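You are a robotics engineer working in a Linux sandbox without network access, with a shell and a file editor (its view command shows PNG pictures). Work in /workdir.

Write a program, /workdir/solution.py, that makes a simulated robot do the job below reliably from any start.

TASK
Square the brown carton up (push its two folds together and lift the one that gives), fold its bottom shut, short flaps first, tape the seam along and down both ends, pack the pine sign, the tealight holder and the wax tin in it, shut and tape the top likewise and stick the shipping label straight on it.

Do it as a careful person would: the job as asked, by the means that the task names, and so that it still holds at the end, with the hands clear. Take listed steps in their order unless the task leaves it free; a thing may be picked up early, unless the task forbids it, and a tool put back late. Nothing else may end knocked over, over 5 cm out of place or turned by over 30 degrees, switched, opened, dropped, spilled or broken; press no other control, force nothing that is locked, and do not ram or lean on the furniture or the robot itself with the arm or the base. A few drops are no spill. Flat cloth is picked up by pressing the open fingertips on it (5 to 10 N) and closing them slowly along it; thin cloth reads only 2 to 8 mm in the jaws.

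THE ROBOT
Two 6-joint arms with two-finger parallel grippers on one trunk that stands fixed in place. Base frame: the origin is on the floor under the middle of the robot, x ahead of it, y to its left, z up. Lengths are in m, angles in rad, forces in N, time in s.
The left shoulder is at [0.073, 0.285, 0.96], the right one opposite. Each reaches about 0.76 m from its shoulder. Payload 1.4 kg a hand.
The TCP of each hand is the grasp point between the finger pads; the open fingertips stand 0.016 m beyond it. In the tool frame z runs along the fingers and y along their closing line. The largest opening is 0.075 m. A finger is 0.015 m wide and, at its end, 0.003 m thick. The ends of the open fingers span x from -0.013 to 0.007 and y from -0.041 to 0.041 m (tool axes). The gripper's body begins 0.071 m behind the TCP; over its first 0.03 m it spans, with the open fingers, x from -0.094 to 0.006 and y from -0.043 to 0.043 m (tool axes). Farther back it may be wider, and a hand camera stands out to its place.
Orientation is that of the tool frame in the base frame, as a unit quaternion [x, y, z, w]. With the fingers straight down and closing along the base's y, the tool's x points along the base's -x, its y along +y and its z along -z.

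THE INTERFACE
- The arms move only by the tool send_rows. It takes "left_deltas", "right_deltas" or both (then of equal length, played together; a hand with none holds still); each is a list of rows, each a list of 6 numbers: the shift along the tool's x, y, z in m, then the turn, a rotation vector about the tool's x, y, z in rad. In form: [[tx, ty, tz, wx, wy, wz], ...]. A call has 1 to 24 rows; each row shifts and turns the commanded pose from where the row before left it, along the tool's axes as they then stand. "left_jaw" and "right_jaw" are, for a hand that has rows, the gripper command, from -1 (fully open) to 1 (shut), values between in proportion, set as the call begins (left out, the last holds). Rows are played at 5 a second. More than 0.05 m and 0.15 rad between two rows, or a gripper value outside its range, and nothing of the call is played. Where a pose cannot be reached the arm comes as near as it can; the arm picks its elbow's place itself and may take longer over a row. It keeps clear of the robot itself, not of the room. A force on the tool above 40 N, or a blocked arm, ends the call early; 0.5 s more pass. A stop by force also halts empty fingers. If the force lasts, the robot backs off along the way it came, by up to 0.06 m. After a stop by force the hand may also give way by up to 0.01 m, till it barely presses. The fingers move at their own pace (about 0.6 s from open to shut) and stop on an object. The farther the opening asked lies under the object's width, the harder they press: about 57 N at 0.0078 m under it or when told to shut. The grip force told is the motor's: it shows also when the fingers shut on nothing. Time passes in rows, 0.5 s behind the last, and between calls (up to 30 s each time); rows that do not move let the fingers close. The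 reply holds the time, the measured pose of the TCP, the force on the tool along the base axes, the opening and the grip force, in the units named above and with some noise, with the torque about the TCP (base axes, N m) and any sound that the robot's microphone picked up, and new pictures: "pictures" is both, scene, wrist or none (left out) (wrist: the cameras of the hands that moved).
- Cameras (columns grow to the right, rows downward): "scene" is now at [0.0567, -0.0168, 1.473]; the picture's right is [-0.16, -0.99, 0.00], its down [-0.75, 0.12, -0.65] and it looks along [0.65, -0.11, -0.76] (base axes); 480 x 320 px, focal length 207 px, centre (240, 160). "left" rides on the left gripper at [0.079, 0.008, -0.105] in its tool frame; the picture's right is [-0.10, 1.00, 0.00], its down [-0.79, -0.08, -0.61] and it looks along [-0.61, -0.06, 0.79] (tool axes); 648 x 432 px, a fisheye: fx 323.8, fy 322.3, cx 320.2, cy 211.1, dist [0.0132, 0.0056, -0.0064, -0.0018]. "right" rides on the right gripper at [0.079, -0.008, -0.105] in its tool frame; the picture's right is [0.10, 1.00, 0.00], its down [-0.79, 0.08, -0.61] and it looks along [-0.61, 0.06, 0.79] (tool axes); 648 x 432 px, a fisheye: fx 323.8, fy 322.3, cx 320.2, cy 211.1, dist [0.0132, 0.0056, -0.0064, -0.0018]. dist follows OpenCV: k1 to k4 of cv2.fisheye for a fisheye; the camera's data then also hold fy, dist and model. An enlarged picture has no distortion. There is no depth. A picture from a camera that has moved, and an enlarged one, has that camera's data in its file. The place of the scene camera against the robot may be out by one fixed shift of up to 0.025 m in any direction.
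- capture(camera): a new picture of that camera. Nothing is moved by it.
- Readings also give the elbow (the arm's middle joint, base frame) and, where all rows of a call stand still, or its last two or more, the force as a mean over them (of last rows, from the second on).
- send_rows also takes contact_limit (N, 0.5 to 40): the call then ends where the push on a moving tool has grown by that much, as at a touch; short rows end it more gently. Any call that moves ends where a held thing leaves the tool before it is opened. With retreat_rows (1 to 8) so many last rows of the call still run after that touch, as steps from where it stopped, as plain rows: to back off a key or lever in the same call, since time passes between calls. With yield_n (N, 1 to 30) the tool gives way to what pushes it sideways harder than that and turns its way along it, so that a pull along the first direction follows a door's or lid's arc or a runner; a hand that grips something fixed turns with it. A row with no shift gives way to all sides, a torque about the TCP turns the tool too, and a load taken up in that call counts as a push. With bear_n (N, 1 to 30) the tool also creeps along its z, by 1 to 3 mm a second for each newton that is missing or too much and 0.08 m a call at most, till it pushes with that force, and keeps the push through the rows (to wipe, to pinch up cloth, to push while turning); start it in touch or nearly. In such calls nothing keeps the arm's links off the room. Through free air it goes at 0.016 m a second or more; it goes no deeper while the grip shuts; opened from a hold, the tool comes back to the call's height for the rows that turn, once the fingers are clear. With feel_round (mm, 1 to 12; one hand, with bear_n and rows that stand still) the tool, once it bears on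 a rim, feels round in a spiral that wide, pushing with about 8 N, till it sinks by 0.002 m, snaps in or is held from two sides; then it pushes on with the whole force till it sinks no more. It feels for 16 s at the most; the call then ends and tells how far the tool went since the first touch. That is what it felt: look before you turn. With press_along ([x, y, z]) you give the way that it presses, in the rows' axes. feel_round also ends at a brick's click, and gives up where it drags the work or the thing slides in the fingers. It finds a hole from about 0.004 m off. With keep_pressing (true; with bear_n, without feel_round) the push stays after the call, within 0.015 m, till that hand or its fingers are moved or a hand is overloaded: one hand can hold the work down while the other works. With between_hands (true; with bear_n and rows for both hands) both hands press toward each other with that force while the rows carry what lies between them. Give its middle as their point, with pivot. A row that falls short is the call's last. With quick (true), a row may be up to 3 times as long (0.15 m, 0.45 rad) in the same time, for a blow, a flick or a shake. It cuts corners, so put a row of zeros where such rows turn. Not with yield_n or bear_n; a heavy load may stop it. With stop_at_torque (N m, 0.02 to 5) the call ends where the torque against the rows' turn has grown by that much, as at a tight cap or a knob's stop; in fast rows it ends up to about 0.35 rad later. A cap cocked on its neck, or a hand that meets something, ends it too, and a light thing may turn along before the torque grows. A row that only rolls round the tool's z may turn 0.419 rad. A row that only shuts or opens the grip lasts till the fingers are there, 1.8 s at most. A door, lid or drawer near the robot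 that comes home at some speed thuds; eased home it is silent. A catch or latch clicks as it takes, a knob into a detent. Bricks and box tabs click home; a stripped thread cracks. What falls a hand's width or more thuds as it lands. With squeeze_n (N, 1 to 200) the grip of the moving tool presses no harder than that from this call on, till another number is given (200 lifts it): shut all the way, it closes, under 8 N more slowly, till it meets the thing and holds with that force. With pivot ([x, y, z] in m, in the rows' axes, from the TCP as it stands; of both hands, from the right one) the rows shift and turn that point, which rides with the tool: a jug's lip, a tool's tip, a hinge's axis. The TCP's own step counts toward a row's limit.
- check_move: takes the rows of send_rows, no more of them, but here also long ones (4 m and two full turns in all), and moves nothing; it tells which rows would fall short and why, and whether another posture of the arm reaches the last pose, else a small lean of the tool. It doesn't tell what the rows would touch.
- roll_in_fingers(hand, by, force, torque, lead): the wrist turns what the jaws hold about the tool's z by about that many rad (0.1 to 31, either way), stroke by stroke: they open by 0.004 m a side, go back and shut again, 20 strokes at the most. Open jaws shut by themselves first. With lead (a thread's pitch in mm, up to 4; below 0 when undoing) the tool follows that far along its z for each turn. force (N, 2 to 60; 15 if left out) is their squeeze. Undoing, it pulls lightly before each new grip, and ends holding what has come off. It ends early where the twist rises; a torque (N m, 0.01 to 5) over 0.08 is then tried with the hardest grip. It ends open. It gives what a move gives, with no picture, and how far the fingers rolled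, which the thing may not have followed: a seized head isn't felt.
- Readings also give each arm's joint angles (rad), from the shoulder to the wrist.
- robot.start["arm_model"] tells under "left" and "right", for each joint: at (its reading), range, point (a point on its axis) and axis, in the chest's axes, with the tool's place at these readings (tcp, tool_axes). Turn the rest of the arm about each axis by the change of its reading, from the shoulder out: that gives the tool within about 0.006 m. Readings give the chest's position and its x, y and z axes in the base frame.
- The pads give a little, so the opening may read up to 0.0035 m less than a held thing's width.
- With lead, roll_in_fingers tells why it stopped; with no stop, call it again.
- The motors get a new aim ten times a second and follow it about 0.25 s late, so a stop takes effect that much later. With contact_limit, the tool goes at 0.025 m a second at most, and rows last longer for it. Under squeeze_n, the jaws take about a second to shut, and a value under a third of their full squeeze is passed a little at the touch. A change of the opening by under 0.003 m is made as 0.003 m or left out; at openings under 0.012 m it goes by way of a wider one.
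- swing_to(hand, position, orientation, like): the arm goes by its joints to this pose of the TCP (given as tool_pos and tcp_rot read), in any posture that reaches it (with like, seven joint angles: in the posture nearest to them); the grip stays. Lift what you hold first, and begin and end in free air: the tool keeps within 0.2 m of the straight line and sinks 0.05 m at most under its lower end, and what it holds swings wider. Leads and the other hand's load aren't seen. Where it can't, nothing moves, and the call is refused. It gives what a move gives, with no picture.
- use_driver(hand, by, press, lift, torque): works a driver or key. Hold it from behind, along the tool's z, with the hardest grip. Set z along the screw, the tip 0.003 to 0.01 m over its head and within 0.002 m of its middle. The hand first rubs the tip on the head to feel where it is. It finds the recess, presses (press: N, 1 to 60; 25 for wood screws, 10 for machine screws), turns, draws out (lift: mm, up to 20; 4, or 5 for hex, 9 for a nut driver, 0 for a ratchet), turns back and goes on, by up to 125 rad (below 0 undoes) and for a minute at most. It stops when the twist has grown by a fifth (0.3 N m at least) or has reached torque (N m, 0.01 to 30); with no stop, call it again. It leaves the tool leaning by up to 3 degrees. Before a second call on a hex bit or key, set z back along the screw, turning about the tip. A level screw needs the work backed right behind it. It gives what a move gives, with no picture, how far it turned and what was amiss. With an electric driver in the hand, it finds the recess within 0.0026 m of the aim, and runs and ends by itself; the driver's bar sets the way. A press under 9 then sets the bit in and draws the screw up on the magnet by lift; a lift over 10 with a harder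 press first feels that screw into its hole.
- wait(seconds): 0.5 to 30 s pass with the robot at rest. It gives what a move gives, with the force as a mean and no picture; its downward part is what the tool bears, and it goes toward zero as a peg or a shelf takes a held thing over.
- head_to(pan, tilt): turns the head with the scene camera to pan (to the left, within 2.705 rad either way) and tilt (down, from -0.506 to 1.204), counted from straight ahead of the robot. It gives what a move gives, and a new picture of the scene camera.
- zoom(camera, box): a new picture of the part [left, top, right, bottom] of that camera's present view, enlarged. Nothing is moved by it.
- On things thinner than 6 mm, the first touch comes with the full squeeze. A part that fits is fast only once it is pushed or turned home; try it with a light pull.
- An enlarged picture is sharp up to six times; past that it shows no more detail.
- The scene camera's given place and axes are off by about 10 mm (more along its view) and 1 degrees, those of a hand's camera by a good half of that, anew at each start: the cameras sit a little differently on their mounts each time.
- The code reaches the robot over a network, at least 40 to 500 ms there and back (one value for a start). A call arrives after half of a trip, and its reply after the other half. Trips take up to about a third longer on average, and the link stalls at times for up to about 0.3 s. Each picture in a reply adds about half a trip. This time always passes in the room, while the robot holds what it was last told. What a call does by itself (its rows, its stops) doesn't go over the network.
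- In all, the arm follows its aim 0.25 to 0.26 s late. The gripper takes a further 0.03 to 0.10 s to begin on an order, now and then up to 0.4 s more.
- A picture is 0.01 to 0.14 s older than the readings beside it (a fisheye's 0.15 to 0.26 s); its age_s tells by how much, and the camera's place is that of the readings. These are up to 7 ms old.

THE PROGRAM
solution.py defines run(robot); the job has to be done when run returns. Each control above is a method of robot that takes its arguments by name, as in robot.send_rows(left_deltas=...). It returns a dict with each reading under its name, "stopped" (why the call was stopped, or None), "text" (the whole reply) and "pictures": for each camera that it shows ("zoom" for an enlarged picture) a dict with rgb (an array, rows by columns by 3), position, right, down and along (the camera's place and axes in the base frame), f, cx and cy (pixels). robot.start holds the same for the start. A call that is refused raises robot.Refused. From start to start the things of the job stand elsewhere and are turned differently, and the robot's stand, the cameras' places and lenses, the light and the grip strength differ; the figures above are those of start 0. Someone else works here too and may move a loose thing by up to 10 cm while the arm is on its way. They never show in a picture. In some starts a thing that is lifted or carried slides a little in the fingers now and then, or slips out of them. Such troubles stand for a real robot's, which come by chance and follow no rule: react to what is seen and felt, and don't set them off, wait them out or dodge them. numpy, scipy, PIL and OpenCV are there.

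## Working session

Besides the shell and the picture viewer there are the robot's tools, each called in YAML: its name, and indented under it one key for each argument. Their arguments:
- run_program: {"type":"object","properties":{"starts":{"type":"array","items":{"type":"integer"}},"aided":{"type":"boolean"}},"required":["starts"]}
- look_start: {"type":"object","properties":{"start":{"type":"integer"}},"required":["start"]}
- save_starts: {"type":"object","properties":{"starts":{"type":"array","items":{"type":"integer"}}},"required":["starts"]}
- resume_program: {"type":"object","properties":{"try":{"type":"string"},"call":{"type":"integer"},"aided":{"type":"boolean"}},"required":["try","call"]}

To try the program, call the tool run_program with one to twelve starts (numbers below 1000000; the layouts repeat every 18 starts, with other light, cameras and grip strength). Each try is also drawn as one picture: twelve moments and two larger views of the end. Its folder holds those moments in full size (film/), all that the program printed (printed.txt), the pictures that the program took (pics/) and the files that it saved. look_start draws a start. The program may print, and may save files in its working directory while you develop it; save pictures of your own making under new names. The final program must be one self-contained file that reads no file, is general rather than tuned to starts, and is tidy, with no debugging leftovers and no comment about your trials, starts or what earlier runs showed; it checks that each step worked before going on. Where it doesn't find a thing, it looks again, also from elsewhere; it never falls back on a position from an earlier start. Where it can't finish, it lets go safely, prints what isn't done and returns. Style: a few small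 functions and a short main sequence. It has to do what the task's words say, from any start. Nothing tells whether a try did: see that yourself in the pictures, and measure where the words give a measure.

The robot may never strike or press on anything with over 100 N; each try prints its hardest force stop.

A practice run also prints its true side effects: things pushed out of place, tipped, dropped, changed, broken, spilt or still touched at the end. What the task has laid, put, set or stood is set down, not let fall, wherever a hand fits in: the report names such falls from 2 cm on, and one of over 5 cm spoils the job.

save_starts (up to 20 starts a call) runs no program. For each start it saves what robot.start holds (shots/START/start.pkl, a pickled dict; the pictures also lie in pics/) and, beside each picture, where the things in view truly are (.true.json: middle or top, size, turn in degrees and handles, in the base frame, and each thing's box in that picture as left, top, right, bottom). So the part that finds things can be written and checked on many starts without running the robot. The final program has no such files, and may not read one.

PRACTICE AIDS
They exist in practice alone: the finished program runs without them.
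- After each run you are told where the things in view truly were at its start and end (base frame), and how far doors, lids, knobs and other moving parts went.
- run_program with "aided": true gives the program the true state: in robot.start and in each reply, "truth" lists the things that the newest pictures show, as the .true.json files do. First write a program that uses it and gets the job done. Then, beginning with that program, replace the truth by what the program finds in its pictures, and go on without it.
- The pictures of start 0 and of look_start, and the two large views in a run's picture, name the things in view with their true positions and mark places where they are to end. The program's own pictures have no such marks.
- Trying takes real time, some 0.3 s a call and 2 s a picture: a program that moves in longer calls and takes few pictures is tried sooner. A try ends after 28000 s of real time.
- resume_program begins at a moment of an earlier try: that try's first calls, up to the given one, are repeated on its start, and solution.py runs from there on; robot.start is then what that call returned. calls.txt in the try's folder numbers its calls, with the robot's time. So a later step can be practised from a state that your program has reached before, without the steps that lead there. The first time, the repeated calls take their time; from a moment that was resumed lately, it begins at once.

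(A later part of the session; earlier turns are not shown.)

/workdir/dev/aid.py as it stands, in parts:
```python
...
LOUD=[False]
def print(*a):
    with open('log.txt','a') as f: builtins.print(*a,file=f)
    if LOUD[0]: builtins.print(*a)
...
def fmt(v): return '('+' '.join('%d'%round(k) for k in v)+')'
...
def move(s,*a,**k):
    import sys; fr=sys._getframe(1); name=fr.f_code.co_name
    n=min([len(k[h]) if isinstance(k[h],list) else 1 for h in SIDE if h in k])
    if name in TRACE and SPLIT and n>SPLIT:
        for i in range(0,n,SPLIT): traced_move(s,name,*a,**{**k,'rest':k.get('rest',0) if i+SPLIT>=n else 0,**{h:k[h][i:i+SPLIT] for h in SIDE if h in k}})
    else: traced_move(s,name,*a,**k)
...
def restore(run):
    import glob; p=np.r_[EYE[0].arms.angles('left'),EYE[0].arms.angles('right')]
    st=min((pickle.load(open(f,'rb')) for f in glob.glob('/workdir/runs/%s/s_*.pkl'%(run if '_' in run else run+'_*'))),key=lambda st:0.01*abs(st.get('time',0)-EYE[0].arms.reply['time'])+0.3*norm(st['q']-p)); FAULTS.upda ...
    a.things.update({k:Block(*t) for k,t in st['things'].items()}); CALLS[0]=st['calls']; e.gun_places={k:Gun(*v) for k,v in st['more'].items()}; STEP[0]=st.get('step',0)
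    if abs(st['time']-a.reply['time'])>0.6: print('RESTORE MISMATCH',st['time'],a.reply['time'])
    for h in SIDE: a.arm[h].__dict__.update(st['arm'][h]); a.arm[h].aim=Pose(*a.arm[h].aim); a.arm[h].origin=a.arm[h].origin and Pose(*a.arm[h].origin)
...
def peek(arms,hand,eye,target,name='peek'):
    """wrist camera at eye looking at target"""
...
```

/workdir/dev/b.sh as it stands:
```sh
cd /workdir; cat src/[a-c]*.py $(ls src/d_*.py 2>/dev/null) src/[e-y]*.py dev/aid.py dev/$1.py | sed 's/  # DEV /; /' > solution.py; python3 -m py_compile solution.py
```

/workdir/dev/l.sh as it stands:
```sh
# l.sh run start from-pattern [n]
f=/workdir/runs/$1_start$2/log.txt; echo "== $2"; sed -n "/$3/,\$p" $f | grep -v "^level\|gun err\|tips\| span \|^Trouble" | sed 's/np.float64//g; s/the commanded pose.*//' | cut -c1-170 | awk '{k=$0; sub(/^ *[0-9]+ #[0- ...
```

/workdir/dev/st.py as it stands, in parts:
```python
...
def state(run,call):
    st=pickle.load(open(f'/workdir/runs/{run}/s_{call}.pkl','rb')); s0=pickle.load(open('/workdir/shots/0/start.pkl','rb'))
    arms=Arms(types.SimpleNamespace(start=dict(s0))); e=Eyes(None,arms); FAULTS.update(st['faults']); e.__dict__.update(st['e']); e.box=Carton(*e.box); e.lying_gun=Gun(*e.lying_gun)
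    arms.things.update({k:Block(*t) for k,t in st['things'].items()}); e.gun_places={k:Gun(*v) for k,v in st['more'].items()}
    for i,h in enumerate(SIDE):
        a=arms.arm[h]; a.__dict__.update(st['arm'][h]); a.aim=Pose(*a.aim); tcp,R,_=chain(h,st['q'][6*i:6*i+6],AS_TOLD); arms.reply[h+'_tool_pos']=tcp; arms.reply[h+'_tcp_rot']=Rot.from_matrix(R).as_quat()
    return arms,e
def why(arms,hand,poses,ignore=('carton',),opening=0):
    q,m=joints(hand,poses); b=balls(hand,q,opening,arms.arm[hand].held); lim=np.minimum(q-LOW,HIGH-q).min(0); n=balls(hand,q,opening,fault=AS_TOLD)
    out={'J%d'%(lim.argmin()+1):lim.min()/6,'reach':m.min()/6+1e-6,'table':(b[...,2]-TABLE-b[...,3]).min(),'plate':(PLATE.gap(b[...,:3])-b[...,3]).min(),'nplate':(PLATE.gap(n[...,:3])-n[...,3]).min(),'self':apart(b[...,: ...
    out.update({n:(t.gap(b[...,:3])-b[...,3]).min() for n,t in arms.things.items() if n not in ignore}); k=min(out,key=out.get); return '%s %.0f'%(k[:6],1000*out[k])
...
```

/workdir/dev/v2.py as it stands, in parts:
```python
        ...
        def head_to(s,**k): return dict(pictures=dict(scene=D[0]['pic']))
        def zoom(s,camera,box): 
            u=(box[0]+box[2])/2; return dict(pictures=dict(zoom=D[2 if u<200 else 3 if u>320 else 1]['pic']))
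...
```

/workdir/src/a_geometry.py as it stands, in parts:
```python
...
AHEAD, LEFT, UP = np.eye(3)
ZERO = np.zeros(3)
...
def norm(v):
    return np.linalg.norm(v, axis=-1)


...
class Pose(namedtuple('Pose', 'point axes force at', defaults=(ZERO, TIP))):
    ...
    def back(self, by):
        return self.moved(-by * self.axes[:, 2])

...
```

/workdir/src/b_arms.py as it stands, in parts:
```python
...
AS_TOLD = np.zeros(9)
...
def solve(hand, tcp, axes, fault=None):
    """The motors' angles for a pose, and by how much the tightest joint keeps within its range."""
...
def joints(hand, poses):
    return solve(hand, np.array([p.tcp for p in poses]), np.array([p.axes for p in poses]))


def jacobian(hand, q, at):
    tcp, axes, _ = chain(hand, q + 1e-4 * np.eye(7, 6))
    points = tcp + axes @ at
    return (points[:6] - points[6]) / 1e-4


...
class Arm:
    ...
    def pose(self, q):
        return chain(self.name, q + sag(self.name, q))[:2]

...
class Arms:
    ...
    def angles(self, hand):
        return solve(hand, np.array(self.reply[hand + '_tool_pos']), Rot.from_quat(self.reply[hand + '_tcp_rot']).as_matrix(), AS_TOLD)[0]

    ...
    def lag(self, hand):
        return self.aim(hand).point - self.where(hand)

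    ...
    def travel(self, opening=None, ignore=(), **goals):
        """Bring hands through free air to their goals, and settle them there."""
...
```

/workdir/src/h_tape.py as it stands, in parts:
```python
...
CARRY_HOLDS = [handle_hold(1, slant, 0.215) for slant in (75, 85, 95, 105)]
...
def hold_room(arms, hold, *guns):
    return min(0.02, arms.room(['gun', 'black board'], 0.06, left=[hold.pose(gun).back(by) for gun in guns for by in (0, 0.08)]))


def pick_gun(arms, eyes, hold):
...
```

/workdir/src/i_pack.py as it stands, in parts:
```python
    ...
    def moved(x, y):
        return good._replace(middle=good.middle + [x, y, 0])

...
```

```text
truly, at the start (base frame, m): pine sign middle [0.267, -0.421, 0.764], turned 57.0 degrees; brown carton inside top [0.285, -0.005, 0.818], turned -90.0 degrees; tealight holder middle [0.394, -0.45, 0.775], turned 51.0 degrees; wax tin middle [0.337, -0.53, 0.769], turned 55.0 degrees; shipping label middle [0.405, 0.357, 0.83], turned -90.0 degrees; brown carton left bottom flap middle [0.245, 0.025, 0.748], turned to 0.0 degrees (shut 90.0, open 0.0); brown carton left wall middle [0.33, 0.025, 0.748], turned to 2.0 degrees (shut 90.0, open 0.0); brown carton front bottom flap middle [0.241, -0.005, 0.742], turned to 0.0 degrees (shut 90.0, open 0.0); brown carton right bottom flap middle [0.245, -0.185, 0.744], turned to -0.0 degrees (shut 90.0, open 0.0); brown carton back bottom flap middle [0.241, -0.155, 0.751], turned to 0.0 degrees (shut 90.0, open 0.0); brown carton back wall middle [0.33, -0.155, 0.751], turned to 178.0 degrees (shut 90.0, open 0.0); brown carton left top flap middle [0.415, 0.025, 0.748], turned to 0.0 degrees (shut 90.0, open 0.0); brown carton front top flap middle [0.419, -0.005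, 0.742], turned to 0.0 degrees (shut 90.0, open 0.0); red work board middle [0.324, -0.462, 0.747], turned 55.0 degrees; brown carton back top flap middle [0.419, -0.155, 0.751], turned to 0.0 degrees (shut 90.0, open 0.0); red tape gun middle [0.334, 0.217, 0.784], turned 0.0 degrees
truly, at the end (base frame, m): brown carton middle [0.427, -0.049, 0.792], turned -116.0 degrees; shipping label middle [0.406, 0.357, 0.83], turned -90.0 degrees; red tape gun middle [0.311, 0.327, 0.784], turned -78.0 degrees; black work board middle [0.34, 0.285, 0.747], turned -90.0 degrees; label feeder middle [0.432, 0.357, 0.792], turned -90.0 degrees; red work board middle [0.324, -0.462, 0.747], turned 55.0 degrees; brown carton left wall middle [0.406, 0.083, 0.792], turned to 92.2 degrees (shut 90.0, open 0.0); brown carton left top flap middle [0.388, 0.05, 0.837], turned to 93.2 degrees (shut 90.0, open 0.0); brown carton back wall middle [0.292, 0.024, 0.792], turned to 87.8 degrees (shut 90.0, open 0.0); brown carton back top flap middle [0.326, 0.007, 0.843], turned to 90.4 degrees (shut 90.0, open 0.0); brown carton right wall middle [0.312, -0.109, 0.792], turned to 92.2 degrees (shut 90.0, open 0.0); brown carton front top flap middle [0.393, -0.032, 0.843], turned to 90.3 degrees (shut 90.0, open 0.0); brown carton front bottom flap middle [0.393, -0.032, 0.742], turned to 90.0 degrees (shut 90.0, open 0.0)
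truly, parts that move: brown carton left bottom flap turns from 90 (shut) to 0 (open) degrees: 0 at the start, -44.6 to 172 on the way, 89.7 at the end; brown carton left wall turns from 90 (shut) to 0 (open) degrees: 2 at the start, 2 to 135 on the way, 92.2 at the end; brown carton front bottom flap turns from 90 (shut) to 0 (open) degrees: 0 at the start, -1.5 to 90.5 on the way, 90 at the end; brown carton right bottom flap turns from 90 (shut) to 0 (open) degrees: -0 at the start, -43.7 to 172 on the way, 89.7 at the end; brown carton back bottom flap turns from 90 (shut) to 0 (open) degrees: 0 at the start, -9.4 to 90.4 on the way, 90 at the end; brown carton back wall turns from 90 (shut) to 0 (open) degrees: 178 at the start, 45 to 178 on the way, 87.8 at the end; brown carton left top flap turns from 90 (shut) to 0 (open) degrees: 0 at the start, -69.6 to 172 on the way, 93.2 at the end; brown carton front top flap turns from 90 (shut) to 0 (open) degrees: 0 at the start, -2.5 to 90.5 on the way, 90.3 at the end
#555 T move_gun>pick_gun>grip>play>play: the arm was stopped: stopped in row 1 (left hand): the force on the tool passed its limit at 40 N (the reading
#574 T move_gun>pick_gun>grip>play>play: the arm was stopped: stopped in row 1 (left hand): the force on the tool passed its limit at 40 N (the reading
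FAILED step 14 #575

start 123: the program ran to its end; ended at 298 s after 141 calls; force stops 2, the hardest at 60 N; side effects: tape gun is still touched; picture: runs/194_start123/film.png
truly, at the start (base frame, m): pine sign middle [0.345, -0.432, 0.764], turned 2.0 degrees; brown carton inside top [0.26, -0.012, 0.818], turned -92.0 degrees; tealight holder middle [0.395, -0.552, 0.775], turned -4.0 degrees; wax tin middle [0.297, -0.551, 0.769], turned 0.0 degrees; shipping label middle [0.42, 0.341, 0.83], turned -89.0 degrees; brown carton left wall middle [0.306, 0.016, 0.748], turned to 2.0 degrees (shut 90.0, open 0.0); brown carton left bottom flap middle [0.221, 0.019, 0.748], turned to 0.0 degrees (shut 90.0, open 0.0); brown carton front bottom flap middle [0.216, -0.011, 0.742], turned to 0.0 degrees (shut 90.0, open 0.0); brown carton left top flap middle [0.391, 0.013, 0.748], turned to 0.0 degrees (shut 90.0, open 0.0); brown carton front top flap middle [0.394, -0.017, 0.742], turned to 0.0 degrees (shut 90.0, open 0.0); brown carton back wall middle [0.299, -0.164, 0.751], turned to 178.0 degrees (shut 90.0, open 0.0); brown carton back bottom flap middle [0.211, -0.16, 0.751], turned to 0.0 degrees (shut 90.0, open 0.0); brown carton right bottom flap middle [0.213, -0.191, 0.744], turned to -0.0 degrees (shut 90.0, open 0.0); brown carton back top flap middle [0.388, -0.167, 0.751], turned to 0.0 degrees (shut 90.0, open 0.0); red work board middle [0.345, -0.502, 0.747], turned 0.0 degrees; red tape gun middle [0.351, 0.2, 0.784], turned 1.0 degrees
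truly, at the end (base frame, m): brown carton middle [0.305, -0.014, 0.742], turned -92.0 degrees; pine sign middle [0.345, -0.432, 0.764], turned 2.0 degrees; brown carton inside top [0.26, -0.012, 0.818], turned -92.0 degrees; tealight holder middle [0.395, -0.552, 0.775], turned -4.0 degrees; wax tin middle [0.297, -0.551, 0.769], turned 0.0 degrees; shipping label middle [0.42, 0.341, 0.83], turned -89.0 degrees; red tape gun middle [0.303, 0.359, 0.843], turned -70.0 degrees; black work board middle [0.357, 0.268, 0.747], turned -89.0 degrees; label feeder middle [0.446, 0.342, 0.792], turned -89.0 degrees; red work board middle [0.345, -0.502, 0.747], turned 0.0 degrees; brown carton right bottom flap middle [0.213, -0.191, 0.744], turned to -0.0 degrees (shut 90.0, open 0.0); brown carton right wall middle [0.298, -0.194, 0.744], turned to 2.0 degrees (shut 90.0, open 0.0); brown carton back bottom flap middle [0.211, -0.16, 0.751], turned to 0.0 degrees (shut 90.0, open 0.0); brown carton back wall middle [0.299, -0.164, 0.751], turned to 178.0 degrees (shut 90.0, open 0.0); brown carton right top flap middle [0.383, -0.197, 0.744], turned to -0.0 degrees (shut 90.0, open 0.0); brown carton left bottom flap middle [0.221, 0.019, 0.748], turned to 0.0 degrees (shut 90.0, open 0.0)
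truly, parts that move: brown carton left wall turns from 90 (shut) to 0 (open) degrees: 2 at the start, 2 to 2 on the way, 2 at the end; brown carton left bottom flap turns from 90 (shut) to 0 (open) degrees: 0 at the start, 0 to 0 on the way, 0 at the end; brown carton front bottom flap turns from 90 (shut) to 0 (open) degrees: 0 at the start, 0 to 0 on the way, 0 at the end; brown carton left top flap turns from 90 (shut) to 0 (open) degrees: 0 at the start, 0 to 0 on the way, 0 at the end; brown carton front top flap turns from 90 (shut) to 0 (open) degrees: 0 at the start, 0 to 0 on the way, 0 at the end; brown carton back wall turns from 90 (shut) to 0 (open) degrees: 178 at the start, 178 to 178 on the way, 178 at the end; brown carton back bottom flap turns from 90 (shut) to 0 (open) degrees: 0 at the start, 0 to 0 on the way, 0 at the end; brown carton right bottom flap turns from 90 (shut) to 0 (open) degrees: -0 at the start, -0 to -0 on the way, -0 at the end
#111 T move_gun>put_gun>set_down>play>play: the arm was stopped: stopped in row 7 (left hand): the force on the tool passed its limit at 43 N (the reading
#139 T move_gun>put_gun>set_down>play>play: the arm was stopped: stopped in row 2 (left hand): the force on the tool passed its limit at 60 N (the reading
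FAILED step 1 #140

start 124: the program ran to its end; ended at 1242 s after 670 calls; force stops 0; side effects: none; picture: runs/194_start124/film.png
truly, at the start (base frame, m): pine sign middle [0.4, -0.382, 0.764], turned 99.0 degrees; brown carton inside top [0.244, 0.075, 0.818], turned -77.0 degrees; tealight holder middle [0.512, -0.317, 0.775], turned 93.0 degrees; wax tin middle [0.525, -0.415, 0.769], turned 97.0 degrees; shipping label middle [0.441, 0.447, 0.83], turned -85.0 degrees; brown carton left wall middle [0.28, 0.115, 0.748], turned to 2.0 degrees (shut 90.0, open 0.0); brown carton left top flap middle [0.363, 0.134, 0.748], turned to 0.0 degrees (shut 90.0, open 0.0); brown carton front top flap middle [0.374, 0.106, 0.742], turned to 0.0 degrees (shut 90.0, open 0.0); brown carton left bottom flap middle [0.197, 0.095, 0.748], turned to 0.0 degrees (shut 90.0, open 0.0); brown carton back bottom flap middle [0.235, -0.081, 0.751], turned to 0.0 degrees (shut 90.0, open 0.0); brown carton back wall middle [0.322, -0.06, 0.751], turned to 178.0 degrees (shut 90.0, open 0.0); brown carton front bottom flap middle [0.201, 0.065, 0.742], turned to 0.0 degrees (shut 90.0, open 0.0); brown carton back top flap middle [0.408, -0.04, 0.751], turned to 0.0 degrees (shut 90.0, open 0.0); red tape gun middle [0.382, 0.302, 0.784], turned 5.0 degrees; carton leaflet middle [0.578, -0.021, 0.873], turned -90.0 degrees; black work board middle [0.382, 0.37, 0.747], turned -85.0 degrees
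truly, at the end (base frame, m): brown carton middle [0.4, -0.006, 0.792], turned -116.0 degrees; shipping label middle [0.3, 0.028, 0.845], turned 153.0 degrees; black work board middle [0.383, 0.37, 0.747], turned -85.0 degrees; red tape gun middle [0.376, 0.298, 0.784], turned 4.0 degrees; red work board middle [0.469, -0.373, 0.747], turned 97.0 degrees; brown carton left wall middle [0.378, 0.125, 0.792], turned to 91.0 degrees (shut 90.0, open 0.0)
truly, parts that move: brown carton left wall turns from 90 (shut) to 0 (open) degrees: 2 at the start, 2 to 135 on the way, 91 at the end; brown carton left top flap turns from 90 (shut) to 0 (open) degrees: 0 at the start, -69.9 to 172 on the way, 92.6 at the end; brown carton front top flap turns from 90 (shut) to 0 (open) degrees: 0 at the start, -2.1 to 90.5 on the way, 90.5 at the end; brown carton left bottom flap turns from 90 (shut) to 0 (open) degrees: 0 at the start, -44.5 to 172 on the way, 89.7 at the end; brown carton back bottom flap turns from 90 (shut) to 0 (open) degrees: 0 at the start, -7.2 to 90.5 on the way, 90 at the end; brown carton back wall turns from 90 (shut) to 0 (open) degrees: 178 at the start, 45 to 178 on the way, 89 at the end; brown carton front bottom flap turns from 90 (shut) to 0 (open) degrees: 0 at the start, 0 to 90.6 on the way, 90 at the end; brown carton back top flap turns from 90 (shut) to 0 (open) degrees: 0 at the start, -0.4 to 90.6 on the way, 90.3 at the end
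DONE to step 16 #669

start 125: the program ran to its end; ended at 1266 s after 664 calls; force stops 0; side effects: none; picture: runs/194_start125/film.png
truly, at the start (base frame, m): pine sign middle [0.493, -0.445, 0.764], turned -91.0 degrees; brown carton inside top [0.297, 0.006, 0.818], turned -79.0 degrees; tealight holder middle [0.371, -0.49, 0.775], turned -97.0 degrees; wax tin middle [0.376, -0.392, 0.769], turned -93.0 degrees; shipping label middle [0.464, 0.365, 0.83], turned -91.0 degrees; brown carton left bottom flap middle [0.252, 0.028, 0.748], turned to 0.0 degrees (shut 90.0, open 0.0); brown carton left wall middle [0.335, 0.045, 0.748], turned to 2.0 degrees (shut 90.0, open 0.0); brown carton front bottom flap middle [0.254, -0.002, 0.742], turned to 0.0 degrees (shut 90.0, open 0.0); brown carton left top flap middle [0.418, 0.061, 0.748], turned to 0.0 degrees (shut 90.0, open 0.0); brown carton back bottom flap middle [0.283, -0.149, 0.751], turned to 0.0 degrees (shut 90.0, open 0.0); brown carton front top flap middle [0.428, 0.032, 0.742], turned to 0.0 degrees (shut 90.0, open 0.0); brown carton back wall middle [0.37, -0.132, 0.751], turned to 178.0 degrees (shut 90.0, open 0.0); red tape gun middle [0.39, 0.226, 0.784], turned -1.0 degrees; red work board middle [0.424, -0.442, 0.747], turned -93.0 degrees; brown carton back top flap middle [0.457, -0.115, 0.751], turned to 0.0 degrees (shut 90.0, open 0.0); black work board middle [0.398, 0.294, 0.747], turned -91.0 degrees
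truly, at the end (base frame, m): brown carton middle [0.455, -0.04, 0.792], turned -117.0 degrees; shipping label middle [0.361, 0.002, 0.845], turned 153.0 degrees; red work board middle [0.424, -0.442, 0.747], turned -93.0 degrees; black work board middle [0.398, 0.294, 0.747], turned -91.0 degrees; label feeder middle [0.49, 0.364, 0.792], turned -91.0 degrees; red tape gun middle [0.398, 0.231, 0.784], turned 0.0 degrees
truly, parts that move: brown carton left bottom flap turns from 90 (shut) to 0 (open) degrees: 0 at the start, -43.2 to 172 on the way, 89.7 at the end; brown carton left wall turns from 90 (shut) to 0 (open) degrees: 2 at the start, 2 to 135 on the way, 89.5 at the end; brown carton front bottom flap turns from 90 (shut) to 0 (open) degrees: 0 at the start, 0 to 90.5 on the way, 90 at the end; brown carton left top flap turns from 90 (shut) to 0 (open) degrees: 0 at the start, -68.9 to 172 on the way, 93.2 at the end; brown carton back bottom flap turns from 90 (shut) to 0 (open) degrees: 0 at the start, -12 to 90.5 on the way, 90 at the end; brown carton front top flap turns from 90 (shut) to 0 (open) degrees: 0 at the start, -2.1 to 90.7 on the way, 90.5 at the end; brown carton back wall turns from 90 (shut) to 0 (open) degrees: 178 at the start, 45 to 178 on the way, 90.5 at the end; brown carton back top flap turns from 90 (shut) to 0 (open) degrees: 0 at the start, 0 to 90.7 on the way, 90.3 at the end
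#384 T pack>pick_good>play>play: the arm was stopped: stopped in row 4 (right hand): the held thing left the tool; the commanded pose is now th
DONE to step 16 #663

start 126: the program ran to its end; ended at 1248 s after 670 calls; force stops 0; side effects: none; picture: runs/194_start126/film.png
truly, at the start (base frame, m): pine sign middle [0.582, -0.487, 0.764], turned -94.0 degrees; brown carton inside top [0.386, -0.092, 0.818], turned -93.0 degrees; tealight holder middle [0.458, -0.525, 0.775], turned -100.0 degrees; wax tin middle [0.468, -0.427, 0.769], turned -96.0 degrees; shipping label middle [0.628, 0.351, 0.83], turned -87.0 degrees; brown carton left bottom flap middle [0.347, -0.06, 0.748], turned to 0.0 degrees (shut 90.0, open 0.0); brown carton front bottom flap middle [0.341, -0.09, 0.742], turned to 0.0 degrees (shut 90.0, open 0.0); brown carton left wall middle [0.432, -0.064, 0.748], turned to 2.0 degrees (shut 90.0, open 0.0); brown carton back bottom flap middle [0.334, -0.239, 0.751], turned to 0.0 degrees (shut 90.0, open 0.0); brown carton left top flap middle [0.516, -0.068, 0.748], turned to 0.0 degrees (shut 90.0, open 0.0); brown carton front top flap middle [0.519, -0.098, 0.742], turned to 0.0 degrees (shut 90.0, open 0.0); brown carton right bottom flap middle [0.337, -0.27, 0.744], turned to -0.0 degrees (shut 90.0, open 0.0); brown carton back wall middle [0.423, -0.244, 0.751], turned to 178.0 degrees (shut 90.0, open 0.0); red work board middle [0.513, -0.48, 0.747], turned -96.0 degrees; brown carton back top flap middle [0.512, -0.248, 0.751], turned to 0.0 degrees (shut 90.0, open 0.0); red tape gun middle [0.562, 0.208, 0.784], turned 3.0 degrees
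truly, at the end (base frame, m): brown carton middle [0.452, -0.041, 0.792], turned -117.0 degrees; shipping label middle [0.353, 0.001, 0.845], turned 153.0 degrees; red work board middle [0.513, -0.48, 0.747], turned -96.0 degrees
truly, parts that move: brown carton left bottom flap turns from 90 (shut) to 0 (open) degrees: 0 at the start, -43.9 to 172 on the way, 89.7 at the end; brown carton front bottom flap turns from 90 (shut) to 0 (open) degrees: 0 at the start, -2 to 90.5 on the way, 90 at the end; brown carton left wall turns from 90 (shut) to 0 (open) degrees: 2 at the start, 2 to 135 on the way, 92.3 at the end; brown carton back bottom flap turns from 90 (shut) to 0 (open) degrees: 0 at the start, -9.8 to 90.4 on the way, 90 at the end; brown carton left top flap turns from 90 (shut) to 0 (open) degrees: 0 at the start, -69.3 to 172 on the way, 92.9 at the end; brown carton front top flap turns from 90 (shut) to 0 (open) degrees: 0 at the start, -2.5 to 90.5 on the way, 90.4 at the end; brown carton right bottom flap turns from 90 (shut) to 0 (open) degrees: -0 at the start, -44.4 to 172 on the way, 89.7 at the end; brown carton back wall turns from 90 (shut) to 0 (open) degrees: 178 at the start, 45 to 178 on the way, 87.7 at the end
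DONE to step 16 #669
```

```bash
cd /workdir; sh dev/l.sh 194 123 "STEP 1" 30; sh dev/l.sh 194 122 "STEP 14" 20; sh dev/l.sh 194 120 "STEP 14" 10;  sh dev/l.sh 194 115 "STEP 13" 60; grep -h gauge runs/194_start{115,120,122,123}/log.txt
```

```text
== 123
 206 #101 STEP 1 laying the tape gun aside
 206 #102 > pick_gun
#111 T move_gun>put_gun>set_down>play>play: the arm was stopped: stopped in row 7 (left hand): the force on the tool passed its limit at 43 N (the reading
 238 #112 > let_go
     #122 REACH right [ 0.222 -0.5    1.039] [-0.9  0.1  1.4  1.6 -0.  -0. ] [-0.05]
 266 #130 > pick_gun
#139 T move_gun>put_gun>set_down>play>play: the arm was stopped: stopped in row 2 (left hand): the force on the tool passed its limit at 60 N (the reading
FAILED step 1 #140
== 122
1076 #548 STEP 14 putting the tape gun back
1076 #549 > pick_gun
#555 T move_gun>pick_gun>grip>play>play: the arm was stopped: stopped in row 1 (left hand): the force on the tool passed its limit at 40 N (the reading
1088 #556 > let_go
1102 #568 > pick_gun
#574 T move_gun>pick_gun>grip>play>play: the arm was stopped: stopped in row 1 (left hand): the force on the tool passed its limit at 40 N (the reading
FAILED step 14 #575
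== 120
1056 #570 STEP 14 putting the tape gun back
1056 #571 > pick_gun
#583 T move_gun>put_gun>set_down>grip>play>play: the arm was stopped: stopped in row 1 (left hand): the force on the tool passed its limit at 40 N (the reading
1080 #584 > let_go
1089 #595 > pick_gun
1115 #608 STEP 15 laying the label on
label [ 0.566  0.389 -9.889]
1115 #611 > shift
{'left': (44, 70, -90), 'right': (44, 85, 90)} [0.012, 0.012]
1122 #614 BOX 3 (0.392 0.025) y-31 a90[90 90 90 90] TRUE 3 (0.391 0.028) y-31 a88[91 90 93 97]
== 115
 832 #451 STEP 13 shutting and taping the top
 832 #452 BOX 3 (0.406 -0.082) y1 a90[ 4 -4 90 95]
 832 #452 > shut_long_flaps
 832 #453 > tow
 855 #464 BOX 3 (0.411 -0.034) y-23 a90[ 5 -4 91 95] Q 0.96 0.15 0.60
 859 #468 BOX 3 (0.412 -0.034) y-23 a90[ 4 -3 96 90]
 859 #468 > crease_long_flap
 877 #478 BOX 3 (0.419 -0.040) y-26 a90[48  6 95 92]
 877 #478 > crease_long_flap
 892 #488 BOX 3 (0.417 -0.042) y-27 a90[48 46 97 88]
 909 #498 BOX 3 (0.416 -0.042) y-27 a90[87 91 90 90]
 909 #498 > pick_gun
 926 #509 held gun off [ -1. -10.   4.] [-3.  1.  1.] true [5. 2. 5.]
 926 #509 > tack
     #511 heard: rip
     #512 heard: rip, rip
     #513 heard: snap
 951 #521 held gun off [-1.  3.  0.] [ 1. -0. -0.] true [ 3. 11.  1.]
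 951 #521 > run_strip
     #522 left hand  row 5 (row 5: the arm would meet the other arm; short by 0.019 m and 0.017 rad)
#522 T seal>run_strip>roll>play>play: the arm was stopped: out of reach
 952 #523 > let_go
 986 #545 > pick_gun
1003 #556 held gun off [-1. -5.  3.] [-1.  1.  2.] true [2. 4. 5.]
1011 #560 held gun off [-4. -7. -1.] [-2.  0. -1.] true [-1.  6.  3.]
1011 #560 > run_strip
     #561 left hand  row 5 (row 5: the arm would meet the other arm; short by 0.011 m and 0.017 rad)
     #562 left hand  row 1 (row 1: the arm would meet the other arm; short by 0.023 m and 0.035 rad)
#562 T seal>run_strip><genexpr>>take_hold>roll>play>play: the arm was stopped: out of reach
FAILED step 13 #563
gauge 23 1.03 [[-0.6, -0.6, -0.3, 4.2, 0.9, -0.5], [-1.2, -0.7, 0.2, 5.3, 0.9, -0.0]] [[22.0, -5.0, -1.0], [23.0, -2.0, -1.0]]
gauge 24 1.11 [[-0.4, -0.4, -0.4, 0.4, 0.4, 1.5], [-0.6, -0.1, -0.0, 0.4, 0.6, -4.2]] [[7.0, -24.0, 7.0], [7.0, -21.0, 8.0]]
gauge 24 1.04 [[-0.2, -0.4, -0.5, 3.1, 1.3, -3.0], [0.4, -0.5, 0.2, 4.3, 0.6, -3.4]] [[9.0, 14.0, 2.0], [25.0, 14.0, 2.0]]
gauge 24 1.18 [[-0.9, -0.3, -0.2, -0.9, 3.1, -0.2], [0.3, -0.3, -0.3, -0.7, -1.5, 3.2]] [[1.0, 3.0, 12.0], [1.0, 6.0, 10.0]]
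```

```bash
cd /workdir; cat > /tmp/t1.py <<'E'
exec(open('/workdir/dev/st.py').read())
import re
for run,call in (('194_start123',102),('194_start122',549),('194_start120',571)):
    arms,e=state(run,call)
    gun=e.lying_gun
    to='stand' if call<200 else 'home'
    place=e.gun_places[to]
    hold = max(CARRY_HOLDS, key=lambda hold: hold_room(arms, hold, gun, place))
    print(run,[round(hold_room(arms,h,gun,place),3) for h in CARRY_HOLDS])
    for g in (gun,place):
        p=hold.pose(g); q,m=joints('left',[p,p.moved(0.03*UP)]); print(' ',p.tcp,q[0].round(2),m.round(2),why(arms,'left',[p,p.back(0.08)],('gun','black board'),0.06))
        J=jacobian('left',q[0],ZERO); print('   sv',np.linalg.svd(J)[1])
for run,call in (('194_start123',112),('194_start122',556),('194_start120',584)):
    arms,e=state(run,call); print(run,arms.angles('left').round(2))
E
python3 /tmp/t1.py; grep -A3 "#10[2-9]\|#11[01]" runs/194_start123/log.txt | cut -c1-250 | head -20; cat runs/194_start123/defl.txt
```

```text
194_start123 [np.float64(-0.012), np.float64(0.005), np.float64(0.02), 0.02]
  [0.284 0.182 0.782] [-0.33  0.63  2.01  0.77 -0.16 -0.38] [0.76 0.66] feeder 36
   sv [0.515 0.303 0.23 ]
  [0.236 0.425 0.782] [0.24 0.28 2.61 0.31 0.21 1.44] [0.44 0.47] nplate 26
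   sv [0.563 0.261 0.143]
194_start122 [np.float64(-0.031), np.float64(-0.02), np.float64(-0.001), np.float64(0.008)]
  [0.248 0.389 0.782] [0.03 0.19 2.66 0.3  0.23 1.44] [0.39 0.43] feeder 17
   sv [0.553 0.249 0.133]
  [0.261 0.203 0.782] [-0.34  0.51  2.17  0.67 -0.11 -0.27] [0.87 0.75] carton 8
   sv [0.509 0.274 0.209]
194_start120 [0.02, 0.02, 0.02, 0.02]
  [0.361 0.455 0.782] [ 0.5   0.53  2.02  0.68 -0.26  1.86] [0.2 0.2] J6 23
   sv [0.59  0.375 0.226]
  [0.399 0.256 0.782] [-0.12  0.46  2.15  0.28 -0.02  0.01] [0.91 0.94] carton 32
   sv [0.605 0.376 0.21 ]
194_start123 [0.25 0.18 2.59 0.41 0.2  1.44]
194_start122 [0.02 0.16 2.64 0.3  0.3  1.43]
194_start120 [-0.16  0.44  2.19  0.13  0.07 -0.02]
 206 #102 gun err [7. 7. 0.] tilt 0
 206 #102 > pick_gun
 206 #103 gun err [7. 7. 0.] tilt 0
Trouble laying the tape gun aside: the arm was stopped: stopped in row 7 (left hand): the force on the tool passed its limit at 43 N (the readings are from after the stop); the commanded pose is now the measured one
#111 T move_gun>put_gun>set_down>play>play: the arm was stopped: stopped in row 7 (left hand): the force on the tool passed its limit at 43 N (the reading
 238 #112 > let_go
     #122 REACH right [ 0.222 -0.5    1.039] [-0.9  0.1  1.4  1.6 -0.  -0. ] [-0.05]
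 266 #129 gun err [6. 4. 0.] tilt 0
138 travel left 36 0.11 0.0 38.5 [-0.01  0.09  0.05 -0.04  0.02  0.02]
```

View /workdir/runs/194_start123/film.png

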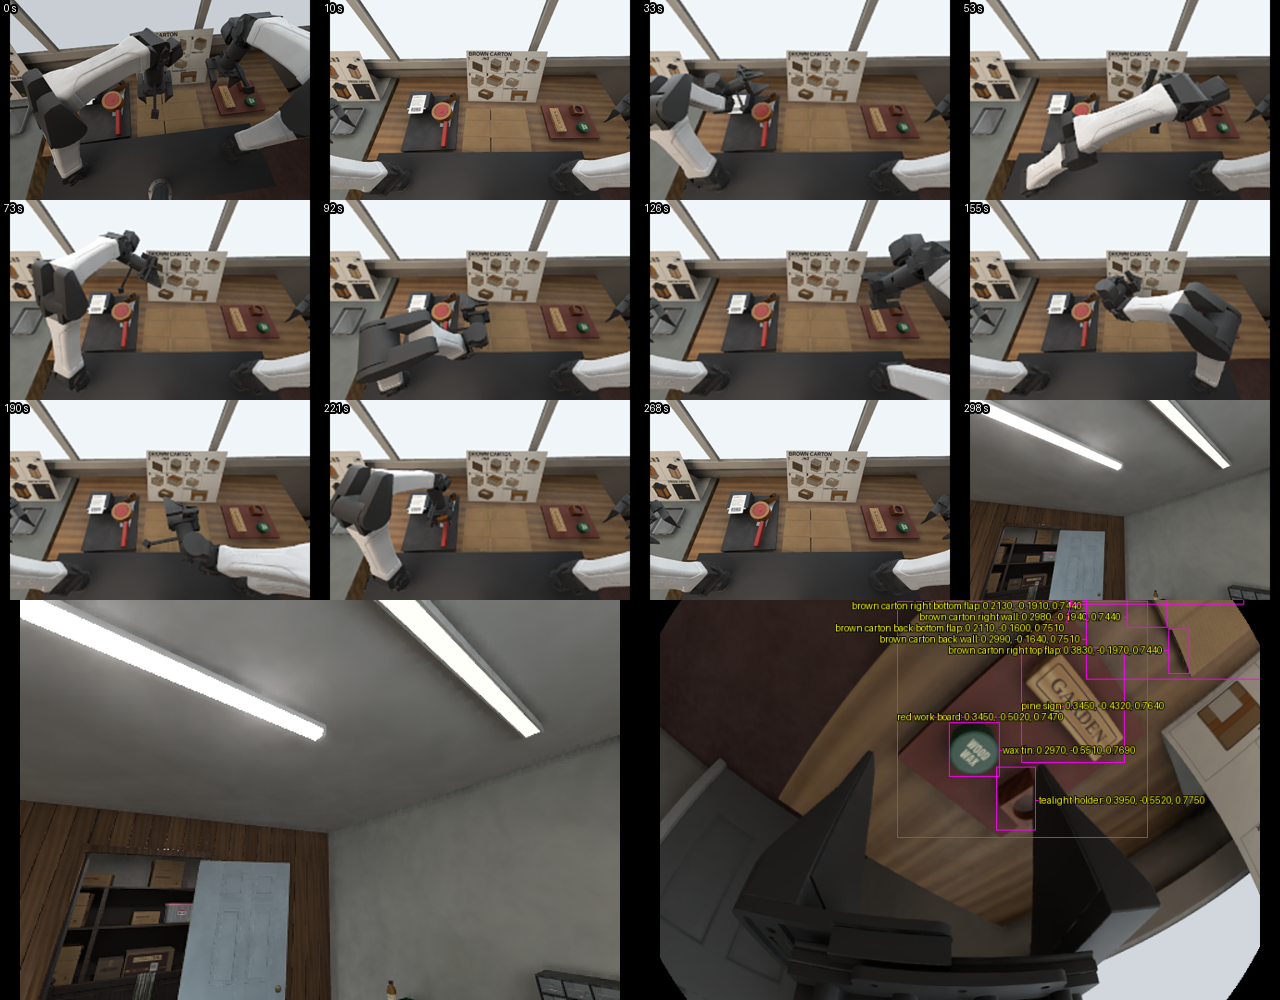

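```bash
cd /workdir; cat > dev/m3.py <<'E'
TRACE=set(); SHOW='zoom'; SPLIT=0; FORCES=True; LOUD=[1]
def err(arms,eyes,tag,h='left'):
    p,R=arms.arm[h].command
    print(tag,arms.angles(h).round(2),(solve(h,p,R,AS_TOLD)[0]-arms.angles(h)).round(3),fmt(1000*arms.lag(h)),fmt(arms.reply[h+'_force']),arms.reply[h+'_ft_torque'])
def main(arms,eyes):
    restore('194_start123')
    place=eyes.gun_places['stand']; gun=eyes.gun()
    hold = max(CARRY_HOLDS, key=lambda hold: hold_room(arms, hold, gun, place))
    pick_gun(arms, eyes, hold)
    pose=hold.pose(place)
    arms.travel(left=pose.moved(0.11*UP)); err(arms,eyes,0.11)
    for z in (0.09,0.07,0.06,0.05,0.04,0.03,0.02,0.01,0):
        try: arms.move(step=0.006,rest=1,left=pose.moved(z*UP))
        except Trouble as t: print(t); break
        err(arms,eyes,z)
        if norm(arms.reply['left_force'])>22: break
    r=arms.robot.head_to(pan=0.9,tilt=1.1); cv2.imwrite('a1.png',r['pictures']['scene']['rgb'][...,::-1])
    r=arms.robot.zoom(camera='scene',box=[120,80,360,240]); cv2.imwrite('a2.png',r['pictures']['zoom']['rgb'][...,::-1])
    r=arms.robot.capture(camera='left'); cv2.imwrite('a3.png',r['pictures']['left']['rgb'][...,::-1])
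    arms.robot.head_to(pan=0,tilt=1.0)
    peek(arms,'right',np.array([0.33,0.02,0.93]),np.array([0.2,0.42,0.87]))
E
sh dev/b.sh m3
```

```text
(no output)
```

resume_program:
  try: "194_start123"
  call: 102
  aided: true

```text
start 123: the program ran to its end; ended at 267 s after 25 calls; force stops 0; side effects: tape gun is still touched; picture: runs/195_start123/film.png
truly, at the start (base frame, m): pine sign middle [0.345, -0.432, 0.764], turned 2.0 degrees; brown carton inside top [0.26, -0.012, 0.818], turned -92.0 degrees; tealight holder middle [0.395, -0.552, 0.775], turned -4.0 degrees; wax tin middle [0.297, -0.551, 0.769], turned 0.0 degrees; shipping label middle [0.42, 0.341, 0.83], turned -89.0 degrees; brown carton left wall middle [0.306, 0.016, 0.748], turned to 2.0 degrees (shut 90.0, open 0.0); brown carton left bottom flap middle [0.221, 0.019, 0.748], turned to 0.0 degrees (shut 90.0, open 0.0); brown carton front bottom flap middle [0.216, -0.011, 0.742], turned to 0.0 degrees (shut 90.0, open 0.0); brown carton left top flap middle [0.391, 0.013, 0.748], turned to 0.0 degrees (shut 90.0, open 0.0); brown carton front top flap middle [0.394, -0.017, 0.742], turned to 0.0 degrees (shut 90.0, open 0.0); brown carton back wall middle [0.299, -0.164, 0.751], turned to 178.0 degrees (shut 90.0, open 0.0); brown carton back bottom flap middle [0.211, -0.16, 0.751], turned to 0.0 degrees (shut 90.0, open 0.0); brown carton right bottom flap middle [0.213, -0.191, 0.744], turned to -0.0 degrees (shut 90.0, open 0.0); brown carton back top flap middle [0.388, -0.167, 0.751], turned to 0.0 degrees (shut 90.0, open 0.0); red work board middle [0.345, -0.502, 0.747], turned 0.0 degrees; red tape gun middle [0.351, 0.2, 0.784], turned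 1.0 degrees
truly, at the end (base frame, m): brown carton middle [0.305, -0.014, 0.742], turned -92.0 degrees; brown carton inside top [0.26, -0.012, 0.818], turned -92.0 degrees; wax tin middle [0.297, -0.551, 0.769], turned 0.0 degrees; shipping label middle [0.42, 0.342, 0.83], turned -89.0 degrees; red tape gun middle [0.276, 0.359, 0.784], turned -71.0 degrees; brown carton left wall middle [0.306, 0.016, 0.748], turned to 2.0 degrees (shut 90.0, open 0.0); black work board middle [0.357, 0.268, 0.747], turned -89.0 degrees; brown carton left bottom flap middle [0.221, 0.019, 0.748], turned to 0.0 degrees (shut 90.0, open 0.0); brown carton left top flap middle [0.391, 0.013, 0.748], turned to 0.0 degrees (shut 90.0, open 0.0); label feeder middle [0.446, 0.342, 0.792], turned -89.0 degrees; brown carton front bottom flap middle [0.216, -0.011, 0.742], turned to 0.0 degrees (shut 90.0, open 0.0); brown carton front top flap middle [0.394, -0.017, 0.742], turned to 0.0 degrees (shut 90.0, open 0.0); brown carton back wall middle [0.299, -0.164, 0.751], turned to 178.0 degrees (shut 90.0, open 0.0); brown carton back bottom flap middle [0.211, -0.16, 0.751], turned to 0.0 degrees (shut 90.0, open 0.0); brown carton back top flap middle [0.388, -0.167, 0.751], turned to 0.0 degrees (shut 90.0, open 0.0); scrap tray middle [0.358, 0.76, 0.752], turned -90.0 degrees
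truly, parts that move: brown carton left wall turns from 90 (shut) to 0 (open) degrees: 2 at the start, 2 to 2 on the way, 2 at the end; brown carton left bottom flap turns from 90 (shut) to 0 (open) degrees: 0 at the start, 0 to 0 on the way, 0 at the end; brown carton front bottom flap turns from 90 (shut) to 0 (open) degrees: 0 at the start, 0 to 0 on the way, 0 at the end; brown carton left top flap turns from 90 (shut) to 0 (open) degrees: 0 at the start, 0 to 0 on the way, 0 at the end; brown carton front top flap turns from 90 (shut) to 0 (open) degrees: 0 at the start, 0 to 0 on the way, 0 at the end; brown carton back wall turns from 90 (shut) to 0 (open) degrees: 178 at the start, 178 to 178 on the way, 178 at the end; brown carton back bottom flap turns from 90 (shut) to 0 (open) degrees: 0 at the start, 0 to 0 on the way, 0 at the end; brown carton right bottom flap turns from 90 (shut) to 0 (open) degrees: -0 at the start, -0 to -0 on the way, -0 at the end
RESTORE MISMATCH 206.3 215.9
 216 #102 gun err [8. 7. 0.] tilt 0
 216 #102 > pick_gun
 216 #103 gun err [8. 8. 0.] tilt 0
0.11 [ 0.25 -0.12  2.42  0.88  0.21  1.45] [-0.002  0.006 -0.005 -0.018 -0.021  0.005] (3 -1 2) (0 -2 -1) [0.41, 0.31, 0.03]
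0.09 [ 0.24 -0.07  2.46  0.8   0.21  1.45] [-0.004  0.007 -0.003 -0.019 -0.021  0.   ] (1 -1 0) (0 0 -1) [0.4, 0.32, 0.03]
0.07 [ 0.25 -0.01  2.51  0.69  0.21  1.45] [-0.008  0.004 -0.004 -0.014 -0.019 -0.003] (1 -1 0) (0 0 0) [0.41, 0.32, 0.01]
0.06 [0.24 0.02 2.53 0.64 0.21 1.45] [-0.007  0.005 -0.003 -0.012 -0.018 -0.003] (1 -1 0) (0 1 0) [0.39, 0.33, 0.01]
0.05 [0.24 0.06 2.54 0.58 0.21 1.45] [-0.007  0.    -0.001 -0.012 -0.019 -0.002] (1 -1 0) (0 0 0) [0.4, 0.32, 0.0]
0.04 [0.25 0.1  2.56 0.53 0.21 1.45] [-0.008  0.     0.001 -0.014 -0.017 -0.004] (1 -1 0) (0 1 0) [0.42, 0.32, -0.03]
0.03 [0.25 0.13 2.57 0.48 0.21 1.45] [-0.01   0.006  0.    -0.017 -0.016 -0.006] (2 -1 -1) (0 -1 1) [0.37, 0.34, 0.03]
0.02 [0.25 0.17 2.59 0.43 0.21 1.45] [-0.007  0.009 -0.003 -0.016 -0.016 -0.005] (3 0 -1) (0 1 0) [0.34, 0.31, -0.04]
0.01 [0.24 0.18 2.59 0.41 0.2  1.45] [-0.007  0.042  0.008 -0.051 -0.01  -0.006] (0 0 -10) (-2 -1 17) [-0.82, -0.06, -0.05]
0 [0.24 0.2  2.59 0.41 0.2  1.45] [-0.005  0.074  0.02  -0.106 -0.01  -0.003] (1 1 -18) (-7 0 30) [-2.0, -0.78, -0.27]
```

```bash
cd /workdir; python3 - <<'E'
import cv2,glob,numpy as np
d='runs/195_start123/'
fs=[d+'a1.png',d+'a2.png',d+'a3.png']+sorted(glob.glob(d+'o_*.jpg'))[-1:]
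ims=[cv2.resize(cv2.imread(f),(660,440)) for f in fs]; ims=[(255*(i/255)**0.7).astype(np.uint8) for i in ims]
cv2.imwrite('pics/a.png',np.vstack([np.hstack(ims[:2]),np.hstack(ims[2:])]))
E
```

```text
(no output)
```

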